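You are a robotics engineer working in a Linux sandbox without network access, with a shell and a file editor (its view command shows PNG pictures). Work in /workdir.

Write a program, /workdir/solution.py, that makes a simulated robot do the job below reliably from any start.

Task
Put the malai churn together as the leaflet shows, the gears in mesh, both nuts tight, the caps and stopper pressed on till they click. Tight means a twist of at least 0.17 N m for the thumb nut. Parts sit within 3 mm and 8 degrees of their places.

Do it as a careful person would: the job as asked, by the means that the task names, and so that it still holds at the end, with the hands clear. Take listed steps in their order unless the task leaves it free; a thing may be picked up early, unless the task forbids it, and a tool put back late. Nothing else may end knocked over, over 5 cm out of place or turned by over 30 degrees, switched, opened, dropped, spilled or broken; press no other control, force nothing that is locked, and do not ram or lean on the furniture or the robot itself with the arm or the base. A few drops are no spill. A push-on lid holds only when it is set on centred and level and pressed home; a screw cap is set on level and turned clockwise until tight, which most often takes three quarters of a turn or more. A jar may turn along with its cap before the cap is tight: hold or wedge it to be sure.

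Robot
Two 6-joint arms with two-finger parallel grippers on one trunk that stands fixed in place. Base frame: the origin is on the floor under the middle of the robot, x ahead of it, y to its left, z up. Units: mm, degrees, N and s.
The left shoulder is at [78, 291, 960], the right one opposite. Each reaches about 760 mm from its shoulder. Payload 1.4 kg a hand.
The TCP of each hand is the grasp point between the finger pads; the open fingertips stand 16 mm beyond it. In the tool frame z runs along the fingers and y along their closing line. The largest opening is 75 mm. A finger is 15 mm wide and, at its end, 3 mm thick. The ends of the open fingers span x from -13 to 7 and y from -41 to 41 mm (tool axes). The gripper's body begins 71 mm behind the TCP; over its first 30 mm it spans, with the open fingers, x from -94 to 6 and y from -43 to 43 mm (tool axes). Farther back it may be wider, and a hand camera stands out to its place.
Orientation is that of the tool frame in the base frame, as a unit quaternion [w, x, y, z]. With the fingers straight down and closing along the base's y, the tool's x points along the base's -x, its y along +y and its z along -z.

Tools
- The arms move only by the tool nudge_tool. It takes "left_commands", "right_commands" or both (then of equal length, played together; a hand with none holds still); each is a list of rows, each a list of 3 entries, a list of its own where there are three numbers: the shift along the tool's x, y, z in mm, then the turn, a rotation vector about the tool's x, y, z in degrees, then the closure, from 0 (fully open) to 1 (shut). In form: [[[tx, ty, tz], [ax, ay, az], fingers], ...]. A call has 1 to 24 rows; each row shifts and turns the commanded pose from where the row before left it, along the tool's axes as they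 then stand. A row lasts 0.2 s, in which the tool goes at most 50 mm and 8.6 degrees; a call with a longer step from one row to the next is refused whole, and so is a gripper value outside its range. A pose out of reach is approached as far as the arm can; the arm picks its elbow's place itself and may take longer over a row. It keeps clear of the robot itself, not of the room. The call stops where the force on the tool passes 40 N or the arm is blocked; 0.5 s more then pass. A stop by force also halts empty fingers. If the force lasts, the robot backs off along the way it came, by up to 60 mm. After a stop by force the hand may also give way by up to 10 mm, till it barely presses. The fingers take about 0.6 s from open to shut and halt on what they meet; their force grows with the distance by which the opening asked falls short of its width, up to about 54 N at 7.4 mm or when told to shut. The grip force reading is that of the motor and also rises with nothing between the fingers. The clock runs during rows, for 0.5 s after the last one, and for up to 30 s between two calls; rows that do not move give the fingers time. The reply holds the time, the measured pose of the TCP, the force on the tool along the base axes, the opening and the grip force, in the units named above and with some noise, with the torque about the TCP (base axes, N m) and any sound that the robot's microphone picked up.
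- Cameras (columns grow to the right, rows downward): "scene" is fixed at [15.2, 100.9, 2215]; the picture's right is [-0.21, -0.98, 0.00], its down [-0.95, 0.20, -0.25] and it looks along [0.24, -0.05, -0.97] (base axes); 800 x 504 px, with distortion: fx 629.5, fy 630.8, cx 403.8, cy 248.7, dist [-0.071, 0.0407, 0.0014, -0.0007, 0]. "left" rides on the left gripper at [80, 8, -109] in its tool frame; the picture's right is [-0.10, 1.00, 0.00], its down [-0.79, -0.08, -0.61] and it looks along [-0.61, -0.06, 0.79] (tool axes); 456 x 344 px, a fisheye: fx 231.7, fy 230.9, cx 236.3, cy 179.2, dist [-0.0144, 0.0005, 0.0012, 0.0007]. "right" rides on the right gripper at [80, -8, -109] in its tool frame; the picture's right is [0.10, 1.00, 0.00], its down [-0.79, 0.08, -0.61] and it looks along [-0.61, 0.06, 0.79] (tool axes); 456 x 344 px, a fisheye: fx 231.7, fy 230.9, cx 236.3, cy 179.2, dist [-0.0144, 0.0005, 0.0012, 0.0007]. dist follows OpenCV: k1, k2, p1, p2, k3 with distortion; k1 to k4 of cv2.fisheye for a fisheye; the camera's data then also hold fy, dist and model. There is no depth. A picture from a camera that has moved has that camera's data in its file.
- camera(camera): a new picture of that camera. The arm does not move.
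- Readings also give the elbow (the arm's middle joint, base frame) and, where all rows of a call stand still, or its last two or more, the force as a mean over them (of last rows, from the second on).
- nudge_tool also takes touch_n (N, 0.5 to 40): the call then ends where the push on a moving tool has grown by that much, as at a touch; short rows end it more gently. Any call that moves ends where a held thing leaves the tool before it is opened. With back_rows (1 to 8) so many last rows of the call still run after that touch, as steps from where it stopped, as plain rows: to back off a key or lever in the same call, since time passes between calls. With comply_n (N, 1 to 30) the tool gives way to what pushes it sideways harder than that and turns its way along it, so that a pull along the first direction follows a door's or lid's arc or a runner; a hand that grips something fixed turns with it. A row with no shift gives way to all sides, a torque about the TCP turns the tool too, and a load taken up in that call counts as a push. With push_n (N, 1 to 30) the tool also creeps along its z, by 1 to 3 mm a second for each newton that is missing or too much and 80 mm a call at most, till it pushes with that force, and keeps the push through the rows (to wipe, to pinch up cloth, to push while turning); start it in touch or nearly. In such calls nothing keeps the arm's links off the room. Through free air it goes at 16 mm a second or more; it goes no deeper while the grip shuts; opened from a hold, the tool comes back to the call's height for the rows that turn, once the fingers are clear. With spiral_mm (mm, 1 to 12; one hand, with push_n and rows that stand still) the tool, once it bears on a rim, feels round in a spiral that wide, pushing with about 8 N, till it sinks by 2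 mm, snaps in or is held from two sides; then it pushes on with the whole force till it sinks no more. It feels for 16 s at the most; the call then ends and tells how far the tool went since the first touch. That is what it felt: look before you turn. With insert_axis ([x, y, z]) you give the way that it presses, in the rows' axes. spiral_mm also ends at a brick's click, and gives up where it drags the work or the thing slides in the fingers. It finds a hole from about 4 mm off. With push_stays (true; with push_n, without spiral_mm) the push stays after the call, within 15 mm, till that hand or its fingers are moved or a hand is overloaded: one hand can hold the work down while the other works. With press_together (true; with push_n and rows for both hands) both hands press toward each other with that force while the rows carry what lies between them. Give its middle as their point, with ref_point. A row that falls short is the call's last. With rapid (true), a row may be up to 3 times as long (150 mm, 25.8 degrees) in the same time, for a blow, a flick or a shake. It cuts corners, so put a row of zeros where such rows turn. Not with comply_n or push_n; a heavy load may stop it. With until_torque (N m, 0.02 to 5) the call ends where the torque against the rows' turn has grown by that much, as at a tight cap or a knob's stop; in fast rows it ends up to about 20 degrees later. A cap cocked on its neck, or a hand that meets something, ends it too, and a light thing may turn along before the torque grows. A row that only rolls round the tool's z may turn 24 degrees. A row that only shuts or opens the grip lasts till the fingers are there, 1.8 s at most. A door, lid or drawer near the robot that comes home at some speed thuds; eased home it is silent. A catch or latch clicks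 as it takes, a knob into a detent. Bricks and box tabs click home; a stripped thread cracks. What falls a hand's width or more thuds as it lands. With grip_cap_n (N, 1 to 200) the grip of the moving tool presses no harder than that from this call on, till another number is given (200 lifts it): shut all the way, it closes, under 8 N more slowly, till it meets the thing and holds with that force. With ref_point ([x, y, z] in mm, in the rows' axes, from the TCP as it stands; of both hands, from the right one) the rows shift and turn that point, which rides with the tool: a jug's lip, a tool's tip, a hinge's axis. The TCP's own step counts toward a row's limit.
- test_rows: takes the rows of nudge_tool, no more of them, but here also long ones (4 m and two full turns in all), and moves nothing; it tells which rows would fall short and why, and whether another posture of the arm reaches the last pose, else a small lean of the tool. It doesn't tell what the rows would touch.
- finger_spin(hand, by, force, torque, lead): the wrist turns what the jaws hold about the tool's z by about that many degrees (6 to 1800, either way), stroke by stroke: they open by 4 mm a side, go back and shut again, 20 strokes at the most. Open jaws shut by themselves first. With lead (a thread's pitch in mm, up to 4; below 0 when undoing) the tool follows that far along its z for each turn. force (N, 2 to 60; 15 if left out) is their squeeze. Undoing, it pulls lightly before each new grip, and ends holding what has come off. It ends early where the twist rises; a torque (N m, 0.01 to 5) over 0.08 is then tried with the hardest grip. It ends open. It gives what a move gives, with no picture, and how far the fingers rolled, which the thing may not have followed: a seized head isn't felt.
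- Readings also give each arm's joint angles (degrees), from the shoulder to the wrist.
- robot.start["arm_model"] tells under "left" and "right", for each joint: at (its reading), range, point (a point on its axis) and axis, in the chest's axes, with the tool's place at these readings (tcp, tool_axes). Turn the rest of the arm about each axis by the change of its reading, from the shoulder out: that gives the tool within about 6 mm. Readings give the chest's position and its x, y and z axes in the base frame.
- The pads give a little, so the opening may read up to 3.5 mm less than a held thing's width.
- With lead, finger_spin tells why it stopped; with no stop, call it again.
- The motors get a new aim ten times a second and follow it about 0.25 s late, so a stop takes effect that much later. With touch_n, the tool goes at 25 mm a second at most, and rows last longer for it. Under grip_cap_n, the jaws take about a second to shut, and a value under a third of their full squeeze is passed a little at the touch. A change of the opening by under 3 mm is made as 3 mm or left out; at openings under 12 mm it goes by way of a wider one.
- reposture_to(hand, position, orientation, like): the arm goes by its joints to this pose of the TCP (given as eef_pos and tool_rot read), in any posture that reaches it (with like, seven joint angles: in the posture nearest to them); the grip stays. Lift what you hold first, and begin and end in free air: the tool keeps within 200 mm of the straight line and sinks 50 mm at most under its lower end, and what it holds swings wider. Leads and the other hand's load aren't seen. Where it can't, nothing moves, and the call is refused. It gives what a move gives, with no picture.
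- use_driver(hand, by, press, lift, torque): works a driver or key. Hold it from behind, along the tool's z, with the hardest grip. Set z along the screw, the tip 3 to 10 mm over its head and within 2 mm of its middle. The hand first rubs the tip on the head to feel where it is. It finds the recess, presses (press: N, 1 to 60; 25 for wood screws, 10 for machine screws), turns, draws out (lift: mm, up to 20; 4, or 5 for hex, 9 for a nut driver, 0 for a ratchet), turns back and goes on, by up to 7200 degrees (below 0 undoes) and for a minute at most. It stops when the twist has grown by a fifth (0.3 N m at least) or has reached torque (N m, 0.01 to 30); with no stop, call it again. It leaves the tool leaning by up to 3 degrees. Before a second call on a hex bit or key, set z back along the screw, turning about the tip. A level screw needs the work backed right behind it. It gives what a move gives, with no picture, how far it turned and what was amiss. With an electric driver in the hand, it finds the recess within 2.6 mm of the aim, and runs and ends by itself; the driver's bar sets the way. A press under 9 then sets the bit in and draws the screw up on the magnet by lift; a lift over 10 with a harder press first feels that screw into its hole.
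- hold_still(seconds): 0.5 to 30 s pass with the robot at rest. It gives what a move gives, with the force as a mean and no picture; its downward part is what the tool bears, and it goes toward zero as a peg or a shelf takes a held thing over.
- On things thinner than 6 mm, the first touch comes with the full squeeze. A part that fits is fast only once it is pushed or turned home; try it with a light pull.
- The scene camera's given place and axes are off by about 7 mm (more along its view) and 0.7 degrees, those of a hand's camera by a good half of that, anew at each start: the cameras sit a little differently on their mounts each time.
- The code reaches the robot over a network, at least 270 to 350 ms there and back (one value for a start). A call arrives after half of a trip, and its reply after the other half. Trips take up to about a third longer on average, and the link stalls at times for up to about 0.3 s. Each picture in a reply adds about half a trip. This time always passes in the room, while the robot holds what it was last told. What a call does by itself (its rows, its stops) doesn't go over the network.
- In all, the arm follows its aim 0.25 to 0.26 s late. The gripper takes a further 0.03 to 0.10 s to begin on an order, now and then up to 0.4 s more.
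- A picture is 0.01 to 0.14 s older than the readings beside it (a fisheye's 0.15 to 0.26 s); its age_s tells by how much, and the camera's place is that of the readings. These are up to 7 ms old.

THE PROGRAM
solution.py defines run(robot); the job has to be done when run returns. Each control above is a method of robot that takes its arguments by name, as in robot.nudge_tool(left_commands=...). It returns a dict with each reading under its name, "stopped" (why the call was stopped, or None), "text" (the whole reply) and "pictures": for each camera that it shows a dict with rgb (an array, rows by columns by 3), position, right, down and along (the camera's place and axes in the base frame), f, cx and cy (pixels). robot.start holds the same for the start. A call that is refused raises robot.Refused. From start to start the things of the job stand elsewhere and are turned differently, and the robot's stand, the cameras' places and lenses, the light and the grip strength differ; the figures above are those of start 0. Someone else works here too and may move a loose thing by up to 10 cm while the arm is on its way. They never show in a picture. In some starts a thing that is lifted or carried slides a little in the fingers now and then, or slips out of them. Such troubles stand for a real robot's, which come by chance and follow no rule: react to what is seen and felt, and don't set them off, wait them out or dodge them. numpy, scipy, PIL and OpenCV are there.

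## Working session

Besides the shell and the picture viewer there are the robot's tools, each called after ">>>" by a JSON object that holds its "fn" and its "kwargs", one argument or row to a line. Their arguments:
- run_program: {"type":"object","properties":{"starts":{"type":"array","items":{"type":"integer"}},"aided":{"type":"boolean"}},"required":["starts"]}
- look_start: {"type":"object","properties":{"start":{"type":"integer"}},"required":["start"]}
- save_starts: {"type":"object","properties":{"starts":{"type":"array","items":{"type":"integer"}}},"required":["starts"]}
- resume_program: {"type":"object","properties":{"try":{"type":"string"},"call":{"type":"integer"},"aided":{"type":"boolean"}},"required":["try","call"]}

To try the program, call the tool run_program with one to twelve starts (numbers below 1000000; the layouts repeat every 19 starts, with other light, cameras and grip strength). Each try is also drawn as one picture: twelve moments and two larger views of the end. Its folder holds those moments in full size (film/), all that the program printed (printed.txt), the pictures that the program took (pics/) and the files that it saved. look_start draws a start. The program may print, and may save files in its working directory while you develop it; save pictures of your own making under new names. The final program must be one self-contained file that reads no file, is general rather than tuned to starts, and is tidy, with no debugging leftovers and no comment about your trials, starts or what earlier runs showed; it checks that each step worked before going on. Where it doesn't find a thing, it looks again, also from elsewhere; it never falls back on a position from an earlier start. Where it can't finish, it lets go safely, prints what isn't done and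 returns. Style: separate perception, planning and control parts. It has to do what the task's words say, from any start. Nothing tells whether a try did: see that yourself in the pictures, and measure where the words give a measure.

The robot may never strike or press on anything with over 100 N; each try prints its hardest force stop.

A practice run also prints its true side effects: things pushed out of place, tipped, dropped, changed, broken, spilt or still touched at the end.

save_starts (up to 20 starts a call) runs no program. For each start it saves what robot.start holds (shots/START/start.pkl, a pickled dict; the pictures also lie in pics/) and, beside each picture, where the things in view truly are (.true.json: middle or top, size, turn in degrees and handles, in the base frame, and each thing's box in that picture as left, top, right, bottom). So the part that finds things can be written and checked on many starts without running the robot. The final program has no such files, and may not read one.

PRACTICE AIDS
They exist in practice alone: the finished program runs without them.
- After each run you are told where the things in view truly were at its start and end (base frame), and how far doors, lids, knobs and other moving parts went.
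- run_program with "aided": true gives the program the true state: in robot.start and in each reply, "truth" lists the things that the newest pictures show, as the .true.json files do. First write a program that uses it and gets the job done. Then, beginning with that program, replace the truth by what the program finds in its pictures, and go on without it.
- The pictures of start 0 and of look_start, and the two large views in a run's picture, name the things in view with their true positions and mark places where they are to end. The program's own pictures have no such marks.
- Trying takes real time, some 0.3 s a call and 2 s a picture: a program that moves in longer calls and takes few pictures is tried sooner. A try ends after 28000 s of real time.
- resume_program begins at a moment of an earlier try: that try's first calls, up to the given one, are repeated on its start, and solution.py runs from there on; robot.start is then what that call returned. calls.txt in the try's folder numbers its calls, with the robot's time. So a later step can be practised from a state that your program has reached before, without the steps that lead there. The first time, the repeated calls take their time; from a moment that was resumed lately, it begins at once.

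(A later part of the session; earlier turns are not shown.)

```bash
cd /workdir && wc -l src/* && cat build.sh && cat dev/r4.py && cat src/f_planning.py
```

```text
   287 src/a_geometry.py
   198 src/b_things.py
   142 src/c_robot.py
   343 src/d_perception.py
   439 src/e_survey.py
   369 src/f_planning.py
   339 src/g_control.py
   653 src/h_job.py
  2770 total
#!/bin/sh
# build.sh -> final program;  build.sh dev/x.py [more] -> dev program with harness
cd /workdir
if [ -z "$1" ]; then cat src/*.py | grep -v '#D$' > solution.py; else cat src/*.py dev/ck.py "$@" dev/harness.py > solution.py; fi
python3 -m py_compile solution.py
exec(open('/workdir/dev/off.py').read())
import collections
job=load_ck('/workdir/runs/025_start12/ck_437.pkl'); W=job.world; p=W.named('ring')[0]; arm=job.rig.arms[1]
b=W.boards[1]; print('ring in board',apply(inv(b.T),p.middle),'front',W.front,'foot',arm.kin.foot)
pl=Planner(W,arm,22.7+12,[p])
print(collections.Counter(why(pl,p.T@g.T) for g in UPRIGHT_GRIPS['ring']))
gs=list(side_grips(p)); print(len(gs),collections.Counter(why(pl,p.T@g.T) for g,_ in gs))
L=load_run('025_start12'); ims=[]
for lk in L['looks']:
    if 422<lk['call']<=437: v=view_of(L,lk); ims.append(zoom(v,p.middle,60,300,[p],text=str(lk['call']),gain=1.3))
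ims=ims[:3]
L=load_run('025_start18')
for lk in L['looks']:
    if lk['call'] in (339,366,464): v=view_of(L,lk); ims.append(zoom(v,np.array([234,-285,751.]) if lk['call']==339 else np.array([403,-374,761.]),30,300,text=str(lk['call']),gain=1.0))
sheet(ims,3,'a')
t0=time.time(); pl=plan_drag(W,arm,p); print(pl and (pl[0],pl[2],lean(pl[1]),arm.kin.ik(pl[1])),time.time()-t0)
p.T=shifted(p.T,pl[2]); print(plan_mount(W,arm,p,job.churn,LEAFLET_STEPS[5]), [x[0] for x in plan_upright(W,arm,p,arm)[:3]])
job=load_ck('/workdir/runs/025_start18/ck_334.pkl'); W=job.world; p=W.named('ring')[0]; arm=job.rig.arms[1]
for g in (0,1.5,3): print(g,[(round(x[0],1),round(tilt(x[2]))) for x in plan_upright(W,arm,p,arm,g)[:3]],[(round(x[0],1),round(tilt(x[2]))) for x in plan_sideways(W,arm,p,arm,g)[:3]])
# ======================================================================================================
# Planning: free ways and places to look from
# ======================================================================================================

ROOMY = 30.0  # clearances are not told apart beyond this
CRUISE = TABLE + 55  # no loose part reaches higher, wherever it may have got to


def gap_between(a, b):
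    return (cdist(a[:, :3], b[:, :3]) - a[:, 3:] - b[:, 3]).min()


class World:
    """Everything that is known to stand on the table or in the robot's way."""

    def __init__(self):
        self.fixtures, self.boards, self.parts = [Body("slab", SLAB, pose())], [], []
        self.front = self.wall = -math.inf
        self.setbacks, self.chance = 0, np.random.default_rng(0)

    def whim(self):
        """A chance term for ratings. It grows with each setback, so that a plan which has failed gives way to others."""
        return self.chance.normal(0, min(self.setbacks, 4))

    @property
    def bodies(self):
        return self.fixtures + self.boards + self.parts

    def named(self, name):
        return [part for part in self.parts if part.name == name]

    def swapped(self, part, other):
        """A copy of this world with another body instead of a part."""
        world = copy.copy(self)
        world.parts = [other if body is part else body for body in self.parts]
        return world

    def near(self, body):
        """The other bodies that may hide some of this one."""
        return [b for b in self.boards + self.parts if b is not body and b.distance(body.middle[None])[0] < body.solid.radius + 30]

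    def on_table(self, xy, margin=0.0):
        """Whether these places are on the table, and not behind the leaflet's foot or far from both boards."""
        P = np.concatenate([xy, np.full(xy.shape[:-1] + (1,), TABLE + 5)], -1).reshape(-1, 3)
        near = self.board_distance(P) < 260
        clear = np.min([body.distance(P) for body in self.fixtures], axis=0) > max(margin, 12)
        return (near & clear & (P[:, 0] > self.front + margin) & (P[:, 1] > self.wall + margin)).reshape(xy.shape[:-1])

    def board_distance(self, P):
        return np.min([board.distance(P.reshape(-1, 3)) for board in self.boards], axis=0).reshape(P.shape[:-1])

    def ground(self, P):
        """The height of the table or the board under each point."""
        on = [np.all(np.abs(apply(inv(board.T), P)[:, :2]) < BOARD.high[:2] - 1, axis=1) for board in self.boards]
        return np.where(np.any(on, axis=0), BOARD_TOP, TABLE)

    def ground_gap(self, body):
        """How far a body is above the table and the boards; negative if it is sunk into them."""
        P = apply(body.T, body.solid.points)
        return min(P[:, 2].min() - TABLE, self.board_distance(P).min())

    def ledges(self, point, reach):
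        """The outward directions of the boards' edges that are within reach of a point."""
        for board in self.boards:
            local = apply(inv(board.T), point)
            beyond = np.abs(local[:2]) - BOARD.high[:2]
            for k in (0, 1):
                if abs(beyond[k]) < reach and beyond[1 - k] < reach:
                    yield board.T[:3, k] * np.sign(local[k])

    def ledge_distance(self, P):
        beyond = [(np.abs(apply(inv(board.T), P)[:, :2]) - BOARD.high[:2] + 1).max(1) for board in self.boards]
        return np.abs(beyond).min(0)

    def room(self, P, part):
        """How far each point is from all that stands on the table, the part and the boards apart."""
        return np.min([body.distance(P) for body in self.fixtures + self.parts if body is not part], axis=0)

    def clearance(self, balls, ignore=(), floor=TABLE):
        gap = min(ROOMY, (balls[:, 2] - balls[:, 3]).min() - floor, (balls[:, 1] - balls[:, 3]).min() - self.wall - 10)
        for body in self.bodies:
            if body not in ignore:
                near = np.linalg.norm(balls[:, :3] - body.middle, axis=1) - balls[:, 3] < body.solid.radius + gap
                if near.any():
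                    gap = min(gap, (body.distance(balls[near, :3]) - balls[near, 3]).min())
        return gap


class Planner:
    """Plans for one arm, with the other arm at its resting place."""

    def __init__(self, world, arm, width=None, ignore=()):
        self.world, self.arm, self.kin = world, arm, arm.kin
        self.hand = hand_balls(arm.width if width is None else width)
        self.hand[self.hand[:, 2] < -30, 3] += 3.0
        self.ignore, self.cargo = list(ignore), np.zeros((0, 4))
        if arm.held:
            points = arm.held.body.solid.points
            points = apply(arm.held.T, points[::len(points) // 120 + 1])
            self.cargo = np.c_[points, np.zeros(len(points))]
            self.ignore.append(arm.held.body)
        other = arm.rig.other(arm)
        strangers = other.balls(other.home)
        self.strangers = strangers[(strangers[:, 3] > 6) | (np.arange(len(strangers)) % 4 == 0)]

    def clearance(self, q, laden=True, floor=TABLE):
        T = self.kin.fk(q)
        hand = np.vstack([carried(T, self.hand)] + [carried(T, self.cargo)] * laden)
        upper, fore = self.kin.link_balls(q)
        balls = np.vstack([hand, fore])
        return min(self.world.clearance(balls, self.ignore, floor), gap_between(balls, self.strangers) - 8.0,
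                   gap_between(hand, upper) + 8.0)

    def rate(self, T, away=None, graze=0.0):
        """How well the tool can stand at T and come there from T shifted by away; None if it can't.

        The hand may come nearer to things than usual by graze."""
        away = -30 * T[:3, 2] if away is None else away
        q = self.kin.ik(T)
        if q is None or self.clearance(q, False) < -1.2 - graze:
            return None
        high, near = (self.kin.ik(shifted(T, d)) for d in (away, 5 * unit(away)))
        if high is None or near is None:
            return None
        room = min(self.clearance(near, False), self.clearance(high, False))
        slack = min(np.minimum(p - self.kin.limits[:, 0], self.kin.limits[:, 1] - p).min() for p in (q, high))
        if room < 1.0 - graze:
            return None
        return min(room, 6.0) + min(slack, 20) / 5 - abs(q[5]) / 40 - max(0, 45 - q[2]) / 10 + self.world.whim() / 2

    def straight(self, A, B, step=15.0):
        """Postures along a straight line of the tool, or None."""
        x = difference(B, A)
        count = math.ceil(max(np.linalg.norm(x[:3]) / step, np.linalg.norm(x[3:]) / 5, 1))
        leg = [self.kin.ik(nudged(A, x * k / count), 0.0) for k in range(1, count + 1)]
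        return None if any(q is None for q in leg) else leg

    def sweep(self, a, b):
        """Postures between two postures."""
        count = math.ceil(max(np.abs(b - a)[:3].max() / 2.5, np.abs(b - a).max() / 7, 1))
        return [a + (b - a) * k / count for k in range(1, count + 1)]

    def raised(self, q, height, gap=-math.inf):
        """A leg from the posture up to a height; it slants where plumb up is out of reach or not free by the gap."""
        T = self.kin.fk(q)
        if height < T[2, 3] + 5:
            return []
        inward = unit((self.kin.foot - T[:3, 3]) * [1, 1, 0])
        for pull in [inward * k for k in (0, 8, 20, -20, 45, -45, 80, -80, 130)] + [EX * k for k in (30, 60, 100)]:
            leg = self.straight(T, shifted(T, pull + EZ * (height - T[2, 3])))
            if leg and self.free(leg, gap):
                return leg
        return None

    def free(self, leg, gap, floor=TABLE):
        return gap == -math.inf or all(self.clearance(q, floor=floor) >= gap for q in leg[::-1])

    def route(self, start, goal, margin=15.0, cruise=CRUISE):
        """Legs that bring the arm from posture to posture by the lowest free way, or None."""
        ends = [min(margin, self.clearance(q)) - 2.0 for q in (start, goal)]
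        low = min(self.kin.fk(q)[2, 3] for q in (start, goal))
        for height in low + np.array([0, 25, 50, 80, 110, 140, 180, 230, 290]):
            up, down = self.raised(start, height, ends[0]), self.raised(goal, height, ends[1])
            if up is None or down is None:
                continue
            across = self.sweep((up or [start])[-1], (down or [goal])[-1])
            short = np.abs(across[-1] - start).max() < 8
            if self.free(across, min(ends)) if short else self.free(across, margin - 2.0, cruise - margin):
                return [leg for leg in (up, across, down[-2::-1] + [goal] if down else []) if leg]
        return None

    def detour(self, start, goal):
        """Legs from posture to posture by way of the arm's resting place, or None."""
        halves = self.route(start, self.arm.home, 8.0), self.route(self.arm.home, goal, 8.0)
        return None if None in halves else halves[0] + halves[1]

    def stroke(self, point):
        """The longest run of postures in which the tool turns clockwise round the plumb line through a point."""
        outward, runs = heading(point - self.kin.foot), [[]]
        for slant in (0, 10, 18):
            turns = [rot(EZ * (outward + yaw)) @ rot(-EY * slant) @ DOWN for yaw in range(100, -101, -10)]
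            postures = [self.kin.ik(pose(point + EZ * slant / 12 - R @ PAD, R), 6.0) for R in turns]
            groups = itertools.groupby(postures, lambda q: q is not None and self.clearance(q, False) > 1)
            runs += [list(run) for free, run in groups if free]
            if max(map(len, runs)) > 10:
                break
        return max(runs, key=len)

    def viewpoint(self, target, size, bearing):
        """A posture from which the camera sees all within size of the target, looking about along the bearing."""
        outward = heading(target - self.kin.foot)
        tall = [body for body in self.world.parts if body.distance(target[None])[0] > 12]
        for distance in (115 + size) * np.array([1, 1.15, 1.35, 1.65, 2.1]):
            above = min(26.0, 40 - math.degrees(size / distance))
            for slope, swerve in ((36, 0), (36, 20), (36, -20), (48, 0), (22, 0), (48, 30), (48, -30), (8, 0)):
                eye = target + rot(EZ * (bearing + swerve)) @ rot(-EY * slope) @ EZ * distance
                if any(body.solid.hides(apply(inv(body.T), target[None]), apply(inv(body.T), eye))[0] for body in tall):
                    continue
                for rise, turn in itertools.product((above, above - 10), (0, 0.4)):
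                    yaw = bearing + swerve + turn * wrap(outward - bearing - swerve)
                    R = rot(EZ * yaw) @ rot(-EY * (slope + rise - 37)) @ DOWN
                    q = self.kin.ik(pose(eye - R @ self.arm.mount[:3, 3], R))
                    if q is not None and self.clearance(q, floor=CRUISE - 18) >= 18:
                        return q
        return None


# ======================================================================================================
# Planning: grips, and places to put things down
# ======================================================================================================

def side_grips(part):
    """The grips from any side that suit how the part lies, each with how far the tool leans for it."""
    R, foot = part.T[:3, :3], part.bottom
    for grip in itertools.chain(*(from_any_side(*pinch) for pinch in PINCHES[part.name])):
        closing, along = R[2] @ grip.T[:3, 1:3]
        if abs(closing) < (0.36 if part.name == "paddle" else 0.27) and along < -0.55:
            balls = carried(grip.T, hand_balls(grip.width + 2))
            if lowest(part.T, balls) > foot - 1.2 and (part.solid.distance(balls[:, :3]) - balls[:, 3]).min() > -1:
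                yield grip, math.degrees(math.acos(min(-along, 1)))


def lowest(T, balls):
    return (apply(T, balls[:, :3])[:, 2] - balls[:, 3]).min()


def placings(world, arm, part, churn, place):
    """For each grip with which the arm can reach the part's place: (how well, the grip, the part's yaw there)."""
    grips = UPRIGHT_GRIPS[part.name]
    planner, rated = Planner(world, arm, grips[0].width + 8, [part]), {}
    seats = {yaw: churn.seat(place, yaw, place.drop) for yaw in churn.yaws(place)}
    away = churn.hover(place, 0)[:3, 3] - churn.seat(place, 0, place.drop)[:3, 3]
    for grip, (yaw, seat) in itertools.product(grips, seats.items()):
        key = tuple(np.round((seat @ grip.T)[:3].ravel(), 2))
        if key not in rated:
            rated[key] = planner.rate(seat @ grip.T, away)
        if rated[key] is not None:
            yield rated[key] - grip.cost, grip, yaw


def plan_mount(world, arm, part, churn, place):
    """The best grip and yaw with which the arm can take the part straight to its place, or None."""
    if tilt(part.T) > 4:
        return None
    planner = Planner(world, arm, UPRIGHT_GRIPS[part.name][0].width + 12, [part])
    pick = functools.lru_cache(None)(lambda grip: planner.rate(part.T @ grip.T))
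    return strongest((pick(grip) + rating, grip, yaw) for rating, grip, yaw in placings(world, arm, part, churn, place)
                     if pick(grip) is not None)


def transfers(world, arm, part, options, count, graze=0.0):
    """The first workable ones of some options, each (cost, grip, poses for the part), as (score, grip, pose)."""
    planners = functools.lru_cache(lambda width: Planner(world, arm, width + 12, [part]))
    picks = functools.lru_cache(None)(lambda grip: planners(grip.width).rate(part.T @ grip.T, graze=graze))
    found = []
    for cost, grip, poses in sorted(options, key=lambda option: option[0] + world.whim() / 2):
        if picks(grip) is not None:
            rated = [(planners(grip.width).rate(T @ grip.T), T) for T in poses]
            workable = [(picks(grip) + rating - cost, grip, T) for rating, T in rated if rating is not None]
            found, count = found + workable, count - bool(workable)
            if count == 0:
                break
    return sorted(found, key=lambda option: -option[0])


def free_spots(world, arms, part):
    """A few places apart from each other where the part can be put down within the arms' easy reach, the best first."""
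    xy, radius = Plan((150, -600), (600, 650), 15.0).xy.reshape(-1, 2), part.solid.radius
    P = np.c_[xy, np.zeros(len(xy))][world.on_table(xy, radius + 35)]
    P[:, 2] = world.ground(P)
    room, ledge = world.room(P + 8 * EZ, part) - radius, world.ledge_distance(P) - min(radius, 60)
    stretch = np.max([np.abs(level_distance(P, arm.kin.foot) - 350) for arm in arms], axis=0)
    score = np.minimum(room, 50) + np.minimum(ledge, 30) + 2 * (P[:, 2] - TABLE) - stretch / 4 - (stretch / 40) ** 3
    score[(room < 5) | (ledge < 3)] = -np.inf
    for _ in range(3):
        if np.isfinite(score).any():
            spot = P[np.argmax(score)]
            yield spot
            score[level_distance(P, spot) < 60] = -np.inf


def ways_down(part, grips, spot, tilts):
    """Options for putting the part down at a spot, tilted by one of the tilts so that the tool leans the less."""
    kind = KINDS[part.name]
    for grip, pick_lean in grips:
        flip = rot(EX * 180) if kind.two_faced and grip.T[2, 2] > 0 else np.eye(3)
        along = flip @ grip.T[:3, 2]
        axis = unit(np.cross(along, -EZ)) if abs(along[2]) < 0.999 else flip @ grip.T[:3, 1]
        axis = EX * math.copysign(1, axis[0]) if kind.bladed and abs(along[2]) < 0.7 else axis
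        hidden = apply(inv(grip.T), kind.centre)[0] < -10
        for angle in tilts:
            R = rot(axis * angle) @ flip
            T = pose(-R @ kind.centre * [1, 1, 0] - EZ * (part.solid.points @ R[2]).min(), R)
            put_lean = lean(T @ grip.T)
            if put_lean < 64 and lowest(T @ grip.T, hand_balls(grip.width + 4)) > -1:
                cost = grip.cost + (pick_lean / 30) ** 2 + (put_lean / 30) ** 2 + abs(wrap(angle, 90)) / 8 + 4 * hidden
                yield cost, grip, (upright(spot, yaw) @ T for yaw, T in zip(range(0, 360, 20), itertools.repeat(T)))


def plan_upright(world, arm, part, taker, graze=0.0, count=6):
    """Grips, and poses in which to put the part down within the taker's reach so that it comes to stand on its foot."""
    grips, tilts = list(side_grips(part)), range(0, KINDS[part.name].rights + 1, 5)
    spots = itertools.islice(free_spots(world, [arm, taker], part), count)
    return next(filter(None, (transfers(world, arm, part, ways_down(part, grips, spot, tilts), count, graze) for spot in spots)), [])


def plan_sideways(world, arm, part, taker, graze=0.0):
    """Likewise for laying the part on its side, such that the taker can then set it upright."""
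    grips = list(side_grips(part))
    for spot in free_spots(world, [arm, taker], part) if KINDS[part.name].sides else ():
        for option in transfers(world, arm, part, ways_down(part, grips, spot, (80, 90, 100)), 4, graze)[:12]:
            T = option[2]
            lying = part.at(pose(T[:3, 3], swing(T[:3, 2], unit(T[:3, 2] * [1, 1, 0])) @ T[:3, :3]))
            if plan_upright(world.swapped(part, lying), taker, lying, taker, count=1):
                return [option]
    return []


def plan_drag(world, arm, part):
    """A pose with the shut fingertips on the part's top, and a shift that brings it within more grips, or None."""
    P = apply(part.T, part.solid.points)
    top, grips = P[P[:, 2] > P[:, 2].max() - 1].mean(0), [grip for grip, _ in side_grips(part)]
    grips, plans = grips[::len(grips) // 60 + 1], []
    shut, opened = Planner(world, arm, 0.0, [part]), Planner(world, arm, PINCHES[part.name][0][0] + 12, [part])
    tools = [pose(top - R @ TIPS, R) for R in (grip.T[:3, :3] for grip in from_above(0, 0))]
    tools = [tool for tool in tools if shut.rate(tool) is not None]
    for shift in np.vstack([np.c_[circle(distance, n=12), np.zeros(12)] for distance in (14, 28, 50)]):
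        swept = np.vstack([P[::4] + shift * share + EZ for share in (0.33, 0.67, 1)])
        level = world.ground(top + shift[None]) == world.ground(top[None])
        clear = world.board_distance(swept).min() > 0 and world.room(swept, part).min() > 1
        if level and clear and world.on_table(P[:, :2] + shift[:2], 8).all():
            tool = next((tool for tool in tools if shut.rate(shifted(tool, shift)) is not None), None)
            count = sum(opened.rate(shifted(part.T, shift) @ grip.T) is not None for grip in grips)
            if count and tool is not None:
                plans.append((math.log(count) - np.linalg.norm(shift) / 30 + world.whim() / 4, tool, shift))
    return strongest(plans)


def handiest(plans, world, taker, part, grips):
    """The first plan after which the taker can take the part by one of the grips, or else the very first."""
    planner = Planner(world, taker, grips[0].width + 12, [part])
    for plan in plans:
        T = plan[2]
        settled = pose(T[:3, 3], swing(T[:3, 2], EZ) @ T[:3, :3])
        if tilt(T) > 45 or sum(planner.rate(settled @ grip.T) is not None for grip in grips) >= len(grips) / 3:
            return plan
    return plans[0]


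def awkwardness(T, arms):
    """By how much the places on a pot at T are too far from the arms, or too near."""
    middles = [level_distance(T[:3, 3], arm.kin.foot) for arm in arms]
    studs = apply(T, [[STUD, 0, 0], [-STUD, 0, 0]])
    reaches = level_distance(studs, arms[1].kin.foot)
    return max(*middles, reaches.max() - 15, 400) - 400 + 290 - min(*middles, reaches.min() + 30, studs[:, 0].min() + 35, 290)


def plan_pot(world, arms, pot):
    """An arm, a grip and a pose that bring the pot within easy reach of both arms, or None if that gains little."""
    xy = Plan((220, -150), (460, 151), 10.0).xy.reshape(-1, 2)
    P = np.c_[xy, np.full(len(xy), TABLE)][world.on_table(xy, 75)]
    P = P[(world.ground(P) == TABLE) & (world.ledge_distance(P) > 70)]
    goals = [(awkwardness(T, arms) + 2 * max(0, 115 - room) + level_distance(p, pot.T[:3, 3]) / 20 + abs(turn) / 8, T)
             for p, room in zip(P, world.room(P + 15 * EZ, pot)) if room > 75
             for turn in (0, 25, -25, 50, -50, 75, -75) for T in [upright(p, heading(pot.T[:3, 0]) + turn)]]
    goals = sorted((goal for goal in goals if goal[0] < awkwardness(pot.T, arms) - 35), key=lambda goal: goal[0])[:80:4]
    options = [(cost / 5 + (pick_lean / 15) ** 2, grip, [T]) for grip, pick_lean in side_grips(pot) for cost, T in goals]
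    plans = [(score, arm, grip, T) for arm in arms for score, grip, T in transfers(world, arm, pot, options, 12)[:1]]
    return strongest(plans)
```

```bash
cd /workdir && cat src/g_control.py src/h_job.py
```

```text
# ======================================================================================================
# Control
# ======================================================================================================

class Trouble(Exception):
    """A step did not go as planned; the job looks again and tries anew."""


class Halted(Trouble):
    """A move ended early."""


class Friction:
    """Learns by how many degrees each joint's aim must lead it to make it move, up or down, under a given load."""

    USUAL = np.array([[0.43, 0, 0, 0], [0.34, 0.15, -0.03, 0], [0.86, 0.04, 0.02, -0.28], [1.1, 0.27, -0.08, 0],
                      [0.99, 0.38, -0.19, 0], [0.9, 0, 0, 0]])

    def __init__(self):
        self.terms = self.USUAL.copy()
        self.doubt = np.tile(np.diag(np.array([0.12, 0.015, 0.015, 0.1]) ** 2), (6, 1, 1))

    @staticmethod
    def features(way, load):
        return np.c_[way, way * np.abs(load), load, np.ones(6)]

    def lead(self, way, load):
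        """The way is 1 or -1 for a joint that is to move, and 0 for one that is to rest without strain."""
        return (self.terms * self.features(way, load)).sum(1)

    def learn(self, way, load, lead):
        misses = np.clip(lead - self.lead(way, load), -0.5, 0.5)
        for j, f in enumerate(self.features(way, load)):
            if way[j]:
                self.doubt[j, 3, 3] += 0.02 ** 2
                gain = self.doubt[j] @ f / (f @ self.doubt[j] @ f + 0.17 ** 2)
                self.terms[j] += gain * misses[j]
                self.doubt[j] -= np.outer(gain, f @ self.doubt[j])


def row_count(A, B, shift=45.0, turn=8.0):
    x = difference(B, A)
    return max(np.linalg.norm(x[:3]) / shift, np.linalg.norm(x[3:]) / turn)


class Arm:
    """One arm: its joints as read (q), its joints as last told (aim), and ways to move it in spite of friction."""

    STIFFNESS = np.radians([80.0, 80.0, 80.0, 4.7, 4.7, 4.4])  # N m a degree
    WINDUP = np.array([0.18, 0.07, 0.04, 0.13, 0.17, 0.08])  # how far a moving link trails its motor
    BREAKAWAY = np.array([1.6, 1.6, 1.2])  # about how hard a tap must be to stir each joint of the wrist
    MOST_ROWS = 150  # the aim is set anew after so many rows, whose small errors add up

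    def __init__(self, rig, hand, start):
        self.rig, self.hand = rig, hand
        self.kin = Kinematics(start["arm_model"][hand], np.round(start["chest position"], -1))
        self.friction = Friction()
        self.read(start)
        self.aim, self.closure = self.reading.copy(), 0.0
        self.q, self.way = self.reading.copy(), np.zeros(6)
        self.held, self.burden, self.white = None, 0.0, None
        self.home = self.station(260, 335, 1000, 10, 0)
        self.breakaway, self.rows = self.BREAKAWAY.copy(), 0
        self.mount = inv(self.kin.nominal(self.reading)) @ camera_pose(start["pictures"][hand])

    # --- readings ---

    def read(self, reply):
        """Takes the joint angles, made finer by the tool's pose, which is given with more digits."""
        q = np.array(reply[self.hand + "_joint angles"])[REAL_JOINTS]
        T = pose(reply[self.hand + "_eef_pos"], Rotation.from_quat(np.roll(reply[self.hand + "_tool_rot"], -1)).as_matrix())
        weights = 1 / np.array([0.06, 0.06, 0.06, 0.05, 0.05, 0.05])
        A = np.vstack([self.kin.jacobian(q) * weights[:, None], np.eye(6) / 0.035])
        misfit = np.concatenate([difference(T, self.kin.nominal(q)) * weights, np.zeros(6)])
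        self.reading = q + np.linalg.lstsq(A, misfit, rcond=None)[0]
        self.width = reply[self.hand + "_width"]
        self.force = np.array(reply.get(self.hand + "_mean force", reply[self.hand + "_ft_force"]))
        self.twist = reply[self.hand + "_wrist_torque"][2]

    def settle_reading(self):
        """The motors run ahead of the links by their backlash and wind-up."""
        strain = self.aim - self.reading
        self.q = self.reading - np.array([0, 0.06, 0.04, 0.12, 0.16, 0.1]) * strain
        self.q[0] -= 0.18 * math.tanh(strain[0] / 0.12)

    @property
    def T(self):
        return self.kin.fk(self.q)

    def balls(self, q):
        return np.vstack([carried(self.kin.fk(q), hand_balls(self.width)), *self.kin.link_balls(q)])

    def station(self, x, y, z, yaw, outward):
        """The posture for a pose of the tool on the arm's own side of the robot."""
        side = 1 if self.hand == "left" else -1
        return self.kin.ik(pose([x, side * y, z], rot(EZ * side * yaw) @ rot(-EY * outward) @ DOWN), 1.0)

    def strain_for(self, q, force, point=(0, 0, 0)):
        """How far the aim must lead the joints for a point of the tool to exert a force."""
        return np.degrees(self.kin.jacobian(q, point)[:3].T @ force) / 1000 / self.STIFFNESS

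    def lead(self, q, way):
        lead = self.friction.lead(way, self.kin.gravity(q))
        return lead + self.strain_for(q, EZ * self.burden, self.held.T[:3, 3]) if self.burden else lead

    # --- moves ---

    def send(self, aims, strict=False, **options):
        """Plays the aims, one a row. Unless strict, an aim may be out of reach: it often lies well beyond the arm."""
        rows, ends, last = [], [], self.aim
        for aim in aims:
            count = max(1, math.ceil(row_count(self.kin.nominal(last), self.kin.nominal(aim), 48.0, 8.3)))
            ends += [last + (aim - last) * k / count for k in range(1, count + 1)]
            last = aim
        poses = [self.kin.nominal(q) for q in [self.aim] + ends]
        for A, B in zip(poses, poses[1:]):
            step = inv(A) @ B
            rows.append([step[:3, 3].tolist(), rotvec(step[:3, :3]).tolist(), self.closure])
        self.rows += len(rows)
        for k in range(0, len(rows), 24):
            self.aim = ends[k:k + 24][-1]
            try:
                reply = self.rig.call("nudge_tool", **{self.hand + "_commands": rows[k:k + 24]}, **options)
                stopped, short = reply["stopped"], "out of reach" in reply["text"]
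                if short: log('   SHORT', reply["text"][max(0, reply["text"].index("out of reach") - 100):][:260])  #D
            except self.rig.robot.Refused as refusal:
                stopped, short = str(refusal), True
            if stopped or short:
                self.regain()
                if stopped or strict:
                    raise Halted(f"the {self.hand} arm fell short: {stopped or 'out of reach'}")
                return

    def regain(self):
        """Sets the aim anew where the arm is; after a call that ended early, it is not known for either arm."""
        self.aim = self.reading + self.lead(self.q, np.zeros(6))
        self.rows, self.rig.other(self).rows = 0, math.inf
        before = self.reading  #D
        T = self.kin.nominal(self.aim)
        orientation = np.roll(Rotation.from_matrix(T[:3, :3]).as_quat(), 1)
        try:
            self.rig.call("reposture_to", hand=self.hand, position=T[:3, 3].tolist(), orientation=orientation.tolist(),
                          like=np.insert(self.aim, 2, 0).tolist())
            log(' regained', self.reading - before)  #D
        except self.rig.robot.Refused:
            log('REFUSED')  #D
            self.settle_reading()

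    def refresh(self):
        if self.rows > self.MOST_ROWS:
            self.regain()

    def follow(self, *legs, pace=1.0, free=True, **options):
        """Moves along each leg (a list of postures), easing in and out; pace is a share of the top speed."""
        aims, way, last = [], np.zeros(6), self.q
        for leg in legs:
            leg = np.array([last, *leg])
            poses = [self.kin.nominal(q) for q in leg]
            marks = np.cumsum([0] + [row_count(A, B, 40 * pace, 7.2 * pace) + 1e-6 for A, B in zip(poses, poses[1:])])
            count = math.ceil(marks[-1] + min(4.0, 1.5 + 2 * math.sqrt(marks[-1])))
            speeds = np.minimum(np.minimum(np.arange(1, count + 1) / 2, (np.arange(count, 0, -1) / 4) ** 1.5), 1)
            stops = np.cumsum(speeds) / speeds.sum() * marks[-1]
            if aims and len(aims) + count > 22:
                self.send(aims, True, **options)
                aims = []
            for q in np.array([np.interp(stops, marks, column) for column in leg.T]).T:
                way = np.clip(way + 10 * (q - last), -1, 1)
                aims.append(q + self.lead(q, way) + self.WINDUP * way)
                last = q
        self.way = way
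        self.send(aims + aims[-1:], True, **options)
        if free and not self.held:
            moved = np.abs(leg[-1] - leg[len(leg) // 2 - 1]) > 1.5
            self.friction.learn(way * (np.abs(way) == 1) * moved, self.kin.gravity(last), self.aim - self.reading)

    def resting_aim(self):
        """An aim under which no joint creeps: the wrist slack, the other joints half strained."""
        return self.reading + self.lead(self.q, self.way * [0.55, 0.15, 0.0, 0, 0, 0])

    def relax(self):
        self.send([self.resting_aim()])

    def trim(self, point, goal, within, turn=0.0, turn_within=math.inf):
        """Taps the wrist till a point of the tool is plumb over the goal and the tool has turned by turn degrees."""
        start, blocked = self.T, 0
        for _ in range(7):
            miss, left = (goal - apply(self.T, point))[:2], turn - difference(self.T, start)[5]
            if blocked == 2 or np.linalg.norm(miss) < within and abs(left) < turn_within:
                break
            left *= abs(left) > turn_within / 2
            J = self.kin.jacobian(self.q, point)[[0, 1, 5], 3:]
            steps = np.linalg.solve(J, [*miss, left])
            way = np.sign(steps) * (np.abs(steps) * np.maximum(np.linalg.norm(J[:2], axis=0), 0.5) > 0.5 * within)
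            rest, before = self.resting_aim(), self.q
            tap = way * (self.breakaway + np.minimum(np.abs(steps), 1.5) / 0.45)
            self.send([rest + [0, 0, 0, *tap], rest + [0, 0, 0, *(way * np.abs(steps) / 2)]])
            done = (self.q - before)[3:]
            log('   trim', miss, steps, done, (self.q - before)[:3], self.breakaway)  #D
            blocked += np.abs(steps).max() > 1.1 and np.abs(done).max() < 0.15
            lack = np.clip(way * (steps - done), -0.3, 0.25 * (np.abs(steps) < 0.8))
            self.breakaway = np.clip(self.breakaway + lack, self.BREAKAWAY - 0.5, self.BREAKAWAY + 0.8)

    def drift(self, point):
        """How a point of the tool goes for each millimetre of a dip."""
        way = self.kin.jacobian(self.q, point)[:3, 1]
        return way / -way[2]

    def dip(self, depth, point=(0, 0, 0)):
        """Lowers the tool by the shoulder alone, which keeps what has been trimmed. Returns how far it sank."""
        height = apply(self.T, point)[2]
        self.way[1] = 1.0
        rest, aim = self.resting_aim(), self.resting_aim()
        aim[1] = self.reading[1] + self.lead(self.q, self.way)[1] - depth / self.kin.jacobian(self.q, point)[2, 1]
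        count = 2 + math.ceil(depth / 3)
        self.send([rest + (aim - rest) * (1 - (1 - k / count) ** 1.6) for k in range(1, count + 1)])
        return height - apply(self.T, point)[2]

    def press(self, force):
        """Presses down with a force that grows slowly, and eases off again."""
        rest = self.reading + self.lead(self.q, np.zeros(6))
        pressing = self.reading + self.lead(self.q, np.array([0, 1, 1, 0, 0, 0])) + self.strain_for(self.q, -EZ * force)
        self.send([rest + (pressing - rest) * min(k / 8, 1) for k in range(1, 10)])
        log('   press', force, self.force, self.T[:3, 3], '%.1f' % lean(self.T), self.width)  #D
        self.way = np.zeros(6)
        aim, rest = self.aim, self.resting_aim()
        self.send([aim + (rest - aim) * k / 4 for k in range(1, 5)])

    def wiggle(self, point, radius, twist):
        """Stirs a point of the tool round by the wrist and twists the tool to and fro, while the arm bears down."""
        J, rest = self.kin.jacobian(self.q, point)[[0, 1, 5], 3:], self.aim
        aims = []
        for a in np.radians(np.arange(0, 630, 45)):
            steps = np.linalg.solve(J, [radius * math.cos(a), radius * math.sin(a), twist * math.sin(a * 4 / 7)])
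            aims.append(rest + [0, 0, 0, *(steps + 1.1 * np.tanh(steps / 0.15))])
        self.send(aims + [rest])

    def wring(self, point, twist):
        """Turns the tool clockwise about a point of it, harder and harder, till that twist is felt or it has turned far.

        Returns the twist felt, and how far it turned."""
        start, felt = self.T @ pose(point), [0.0]
        for strain in np.repeat([0.1, 0.15, 0.2, 0.25, 0.3, 0.35, 0.4], 2):
            turned = -difference(self.T, start)[5]
            q = self.kin.ik(nudged(start, np.array([0, 0, 0, 0, 0, -turned - 1])) @ pose(-point), 0.0)
            dragged = level_distance(apply(self.T, point), start[:3, 3]) > 7
            if q is None or turned > 30 or dragged or np.mean(felt[-2:]) >= twist:
                break
            way = np.clip(5 * (q - self.q), -1, 1) * [1, 0.5, 0.5, 0, 0, 0] + [0, 0, 0, 0, 0, 1]
            aim = np.append(q[:5], self.reading[5] + strain / self.STIFFNESS[5]) + self.lead(q, way)
            self.send([(aim + self.aim) / 2, aim, aim, aim])
            felt.append(self.twist)
            log('   wring %.2f turned %.1f felt %.2f' % (strain, turned, self.twist), self.width, apply(self.T, point) - start[:3, 3])  #D
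        return np.convolve(felt, [0.5, 0.5]).max(), -difference(self.T, start)[5]

    def open_to(self, width):
        self.closure = float(np.clip(1 - width / OPEN, 0, 1))
        self.send([self.aim])

    def shut(self, force=200):
        self.closure = 1.0
        self.send([self.aim], grip_cap_n=force)

    def grips(self, width):
        """Whether the fingers are shut on something that wide."""
        return self.closure == 1.0 and width - min(4.5, 0.5 * width) < self.width < width + 2.5

    def look(self):
        picture, other = self.rig.call("camera", camera=self.hand)["pictures"][self.hand], self.rig.other(self)
        return View(picture, self, other.balls(other.q))


class Rig:
    """The robot: both arms, kept up to date from each reply."""

    def __init__(self, robot):
        self.robot, self.clicks = robot, 0
        self.arms = [Arm(self, hand, robot.start) for hand in HANDS]

    def other(self, arm):
        return self.arms[1 - self.arms.index(arm)]

    def call(self, name, **arguments):
        reply = getattr(self.robot, name)(**arguments)
        self.clicks += any(sound in str(reply.get("heard")) for sound in ("snap", "click"))
        if name != "camera":
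            if "heard" in reply["text"] or reply["stopped"]: log('   !!', reply["stopped"], reply.get("heard"))  #D
            for arm in self.arms:
                arm.read(reply)
                arm.settle_reading()
        return reply


class Mover:
    """Moves the arms along free ways; only one of them is away from its resting place at a time."""

    def __init__(self, rig, world):
        self.rig, self.world = rig, world

    def travel(self, arm, q, **options):
< truncated lines 300-687 >
..., high, clicks if place.home == "click" else None)
        return self.rig.clicks > clicks or high() < (6 if place.home == "click" else 3.5)

    def mount(self, arm, part, grip, place, yaw):
        """Takes a part to its place, lets it go there and has a look at it."""
        churn, clicks = self.churn, self.rig.clicks
        self.handler.pick(arm, part, grip)
        for _ in range(3):
            self.approach(arm, place, yaw)
            if self.insert(arm, place, yaw):
                break
            arm.look()  #D
            churn.views = churn.views[:1] if part.name == "lid" else []
            self.mover.rise(arm, churn.hover(place, yaw)[2, 3] - (arm.T @ arm.held.T)[2, 3])
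        else:
            raise Misfit(f"the {part.name} does not go into its place")
        self.handler.let_go(arm)
        part.T = churn.seat(place, yaw, place.drop if place.home == "screw" else 0.0)
        churn.add(part, place)
        self.unsure.add(part)
        self.mover.rise(arm, churn.hover(place, yaw)[2, 3] - part.T[2, 3] - 5)
        view = arm.look()
        in_sight = churn.see(view)
        seated, raised, _ = churn.check(part, place, [view])
        if self.rig.clicks > clicks if place.home == "click" else in_sight and seated > max(0.28, raised - 0.1):
            self.unsure.remove(part)
        if part.name == "crank":
            churn.refit(part, [view], information([0.3, 0.3, 0.3, 0.3, 0.3, 4]), reaches=(4, 3, 2, 2))
        log('PLACED', part.name, 'UNSURE' * (part in self.unsure), truth(part))  #D

    def find_astray(self, part, place):
        """Looks closely at a part in its place. Returns it as it lies if it is not down on its seat."""
        seated, raised, twin = self.churn.check(part, place, self.scout.look_at(part.middle, part.solid.radius + 5))
        if max(seated, raised) < 0.15 and part.middle[2] > TABLE + RIM:
            self.churn.remove(place)
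            raise Missing(part)
        x = difference(twin.T, part.T)
        if place.home == "screw" and tilt(twin.T) < 6 and twin.T[2, 3] < self.churn.seat(place, 0, place.drop + 3.5)[2, 3]:
            return None
        return twin if raised > max(0.3, seated + 0.08) and (x[2] > 2.5 or np.linalg.norm(x[3:]) > 6) else None

    def reclaim(self, place):
        """Looks whether a lost part has fallen into its place. Tells whether it has."""
        yaw = self.churn.yaws(place)[0]
        part = Body(place.name, SOLIDS[place.name], self.churn.seat(place, yaw, place.drop * (place.home == "screw")))
        views = self.scout.look_at(part.middle, part.solid.radius + 5)
        seated, raised, twin = self.churn.check(part, place, views)
        score, body = strongest([(seated, part), (raised, twin)])
        found = score > 0.3 and (place.name not in KINDS or likeness(body, views, self.churn.parts) > 0.4)
        if found:
            self.world.parts.append(part)
            self.churn.add(part, place)
            self.unsure.add(part)
        return found

    def push(self, part, place):
        """Presses on a part's top with the fingertips, astride the spindle if that runs through it. Tells whether it clicked."""
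        plan = strongest((*placing, arm) for arm in self.rig.arms
                         for placing in placings(self.world, arm, part, self.churn, place))
        if plan is None:
            raise Trouble(f"neither arm can press the {part.name} home")
        _, grip, yaw, arm = plan
        clicks, R = self.rig.clicks, (self.churn.seat(place, yaw) @ grip.T)[:3, :3]
        top = lambda above: apply(part.T, EZ * (part.solid.high[2] - 1 + above))
        self.mover.travel_to(arm, pose(top(45) - R @ TIPS, R))
        arm.open_to(13 * (place.home == "push"))
        self.churn.see(arm.look())
        self.mover.glide(arm, pose(top(12) - R @ TIPS, R))
        self.handler.come_down(arm, TIPS, top(0), 1.0)
        for force in (14, 22, 30):
            if self.rig.clicks == clicks:
                arm.press(force)
        self.mover.rise(arm, 45)
        log('PUSHED', self.rig.clicks > clicks, truth(part))  #D
        return self.rig.clicks > clicks

    def make_sure(self, part, place):
        """Presses a doubtful part home if it is one for that, and takes it off the churn's list if it still is not."""
        astray = self.find_astray(part, place)
        if place.pressed and (tilt(astray.T) < 8 if astray else place.home == "click"):
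            astray = None if self.push(part, place) else self.find_astray(part, place)
        self.unsure.remove(part)
        if astray:
            self.churn.remove(place)
            part.T, part.flat = astray.T, False
            raise Trouble(f"the {part.name} is not down in its place")

    def finish(self, place):
        part = self.churn.filled[place]
        if part in self.unsure:
            self.make_sure(part, place)
        if place.home == "screw":
            self.screw(part, place)

    def take_nut(self, arm, nut, skip, force):
        """Winds the open hand back round a nut on its stud, and grips it. Returns the postures that turn it from there."""
        self.churn.see(arm.look())
        point = apply(nut.T, NUT_PINCH)
        stroke = Planner(self.world, arm, NUT_OPENING, [nut]).stroke(point)
        if len(stroke) < 5:
            raise Trouble("there is no room to turn the nut")
        now = int(np.argmin([abs(q[5] - arm.q[5]) for q in stroke]))
        first = min(skip, len(stroke) - 5)
        arm.follow(stroke[first:now + 1][::-1] or stroke[now:first + 1], free=False)
        self.handler.come_down(arm, PAD, point, 1.5)
        arm.shut(force)
        log(' shut', apply(arm.T, PAD) - point, arm.width, truth(nut))  #D
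        if not arm.grips(UPRIGHT_GRIPS["nut"][0].width):
            arm.open_to(NUT_OPENING)
            self.unsure.add(nut)
            raise Trouble("the nut is not where it was on its stud")
        return stroke[first + 1:]

    def run_down(self, arm, stroke, high, idle):
        """Turns a nut lightly, piece by piece, and notes the twist in idle. Returns how far, and whether it met its seat."""
        start, before = apply(arm.T, PAD), arm.q[5]
        piece, most_drift = (11, 6.0) if high else (4, 4.5)
        for k in range(0, len(stroke), piece):
            try:
                arm.follow(stroke[k:k + piece], free=False)
            except Halted:
                return arm.q[5] - before, True
            drift = level_distance(apply(arm.T, PAD), start)
            log('  turned j6 %.0f drift %.1f twist %.2f' % (arm.q[5], drift, arm.twist), arm.width)  #D
            if drift > most_drift or len(idle) > 3 and arm.twist > np.median(idle) + 0.08:
                return arm.q[5] - before, True
            idle.append(arm.twist)
        return arm.q[5] - before, False

    def screw(self, nut, place):
        """Runs a nut down its stud, stroke by stroke, and tightens it."""
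        churn, mover = self.churn, self.mover
        strokes = [(arm, Planner(self.world, arm, NUT_OPENING, [nut]).stroke(apply(nut.T, NUT_PINCH))) for arm in self.rig.arms[::-1]]
        arm, stroke = max(strokes, key=lambda option: min(len(option[1]), 14))
        if not stroke:
            raise Trouble("neither arm can turn the nut")
        nearest_posture = min(stroke, key=lambda q: abs(q[5] - arm.q[5]))
        mover.travel_to(arm, shifted(arm.kin.fk(nearest_posture), 24 * EZ))
        arm.open_to(NUT_OPENING)
        if not churn.see(arm.look()):
            raise Missing(churn["pot"])
        height, idle, seated = (nut.T[2, 3] - churn.seat(place, 0)[2, 3]), [], False
        while height > -4:
            if seated:
                self.take_nut(arm, nut, 6, 200)
                rest, before = np.median(idle or [0.12]), apply(arm.T, PAD)
                twist, turned = arm.wring(PAD, rest + 1.5 * TIGHT)
                churn.follow_nut(arm.look(), before, apply(arm.T, PAD), turned)
                tight, seated = twist >= rest + 1.25 * TIGHT, twist >= rest + 0.5 * TIGHT
                log('WRUNG %.2f over %.2f, turned %.0f, height %.1f' % (twist, rest, turned, height))  #D
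            else:
                stroke = self.take_nut(arm, nut, 0, 15)
                (turned, seated), tight = self.run_down(arm, stroke, height > 1.8, idle), False
            arm.relax()
            arm.open_to(NUT_OPENING)
            arm.refresh()
            height -= max(turned, 60) / 360 * PITCH
            nut.T = churn.seat(place, 0, 0.0 if tight else max(height, 0.0))
            if tight:
                break
        mover.rise(arm, 35)
        churn.see(arm.look())
        log('SCREWED', tight, truth(nut))  #D
        if not tight:
            self.unsure.add(nut)
            raise Trouble("the nut does not come tight")


# ======================================================================================================
# The job: the leaflet's steps
# ======================================================================================================

class Job:
    def __init__(self, robot):
        self.rig, self.world = Rig(robot), World()
        self.mover = Mover(self.rig, self.world)
        self.scout, self.handler = Scout(self.mover), Handler(self.mover)
        self.churn = Churn(self.scout.get_bearings())
        self.fitter = Fitter(self.handler, self.scout, self.churn)
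        self.doubtful, self.misfit, self.pot_moves = None, False, 0

    def arms_for(self, part):
        return sorted(self.rig.arms, key=lambda arm: level_distance(part.middle, arm.kin.foot))

    def bring_pot(self):
        """Moves the empty pot within easy reach of both arms, if it is not."""
        pot = self.churn["pot"]
        plan = plan_pot(self.world, self.rig.arms, pot)
        log('POT', pot.T[:3, 3], plan and (plan[1].hand, plan[3][:3, 3]))  #D
        if plan:
            _, arm, grip, T = plan
            self.pot_moves += 1
            self.handler.pick(arm, pot, grip)
            self.handler.put_down(arm, T)
            self.churn.views = []
            if not self.churn.see(arm.look()):
                raise Missing(pot)

    def restage(self, parts, place):
        """Puts one of the parts down anew, so that it can be taken to its place. Tells whether there was a way to."""
        takers = ((arm, [grip for _, grip, _ in placings(self.world, arm, parts[0], self.churn, place)])
                  for arm in self.arms_for(parts[0]))
        taker, grips = next(((arm, grips) for arm, grips in takers if grips), (None, None))
        if taker is None:
            raise Trouble(f"neither arm reaches the {place.name}'s place")
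        ways = (plan_upright, 0.0), (plan_upright, 1.5), (plan_sideways, 0.0), (plan_upright, 3.0), (plan_sideways, 2.5)
        for (planning, graze), part in itertools.product(ways, parts):
            for arm in self.arms_for(part):
                plans = planning(self.world, arm, part, taker, graze)
                if plans:
                    _, grip, T = handiest(plans, self.world, taker, part, list(dict.fromkeys(grips)))
                    log('RESTAGE', part.name, 'tilt %.0f -> %.0f' % (tilt(part.T), tilt(T)), 'score %.1f' % plans[0][0], T[:3, 3], 'cost %.1f graze %.1f' % (grip.cost, graze))  #D
                    self.handler.pick(arm, part, grip)
                    self.handler.put_down(arm, T)
                    self.scout.find_again(part, True)
                    return True
        return False

    def draw_out(self, part):
        """Drags a part that no grip gets at to where one does."""
        for arm in self.arms_for(part):
            plan = plan_drag(self.world, arm, part)
            if plan:
                log('RESTAGE by dragging', part.name, plan[0], plan[2], 'lean %.0f' % lean(plan[1]))  #D
                self.handler.drag(arm, part, *plan[1:])
                self.scout.find_again(part, True)
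                return
        self.doubtful = part
        raise Trouble(f"there is no way to take the {part.name} to its place")

    def advance(self, place):
        """Does the next thing toward filling a place."""
        parts = [part for part in self.world.named(place.name) if part not in self.churn.parts]
        if not parts:
            if not self.fitter.reclaim(place):
                self.world.setbacks += 1
                self.scout.find_anywhere(place.name)
            return
        parts.sort(key=lambda part: tilt(part.T))
        for part in parts:
            for arm in self.arms_for(part):
                plan = plan_mount(self.world, arm, part, self.churn, place)
                if plan:
                    log('MOUNT', arm.hand, 'score %.1f lean %.0f' % (plan[0], lean(plan[1].T)))  #D
                    self.fitter.mount(arm, part, plan[1], place, plan[2])
                    return
        if not self.restage(parts, place):
            self.draw_out(parts[0])

    def recover(self):
        """Empties the hands after a mishap, and finds again what is in doubt."""
        nearby = False
        for arm in self.rig.arms:
            if arm.held:
                self.doubtful = arm.held.body
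                nearby = self.handler.unload(arm)
        part, self.doubtful = self.doubtful, None
        if part is self.churn["pot"]:
            self.scout.find_churn(self.churn)
        elif part in self.world.parts:
            self.scout.find_again(part, nearby)
        if self.misfit:
            self.misfit = False
            self.scout.inspect(self.churn)

    def do(self, place):
        """Fills a place. Tells whether that worked."""
        log('=====', place.name, ck(self))  #D
        self.world.setbacks = 0
        for _ in range(12):
            try:
                self.recover()
                if not self.churn.filled and self.pot_moves < 3:
                    self.bring_pot()
                if place not in self.churn.filled:
                    self.advance(place)
                if place in self.churn.filled:
                    self.fitter.finish(place)
                    return True
            except Trouble as trouble:
                self.world.setbacks += 1
                self.misfit |= isinstance(trouble, Misfit)
                if isinstance(trouble, Missing):
                    self.doubtful = trouble.part
                log('TROUBLE', trouble, ck(self))  #D
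        return False

    def leave(self):
        """Puts down what is still held, and takes the hands clear."""
        for arm, _ in itertools.product(self.rig.arms, range(3)):
            try:
                if arm.held:
                    self.handler.unload(arm)
                self.mover.park(arm)
            except Trouble as trouble:
                print("While leaving:", trouble)


def run(robot):
    job = Job(robot)
    done = sum(1 for _ in itertools.takewhile(job.do, LEAFLET_STEPS))
    job.leave()
    if done < len(LEAFLET_STEPS):
        print("Not fitted:", ", ".join(place.name for place in LEAFLET_STEPS[done:]))
    else:
        print("The churn is put together.")
```

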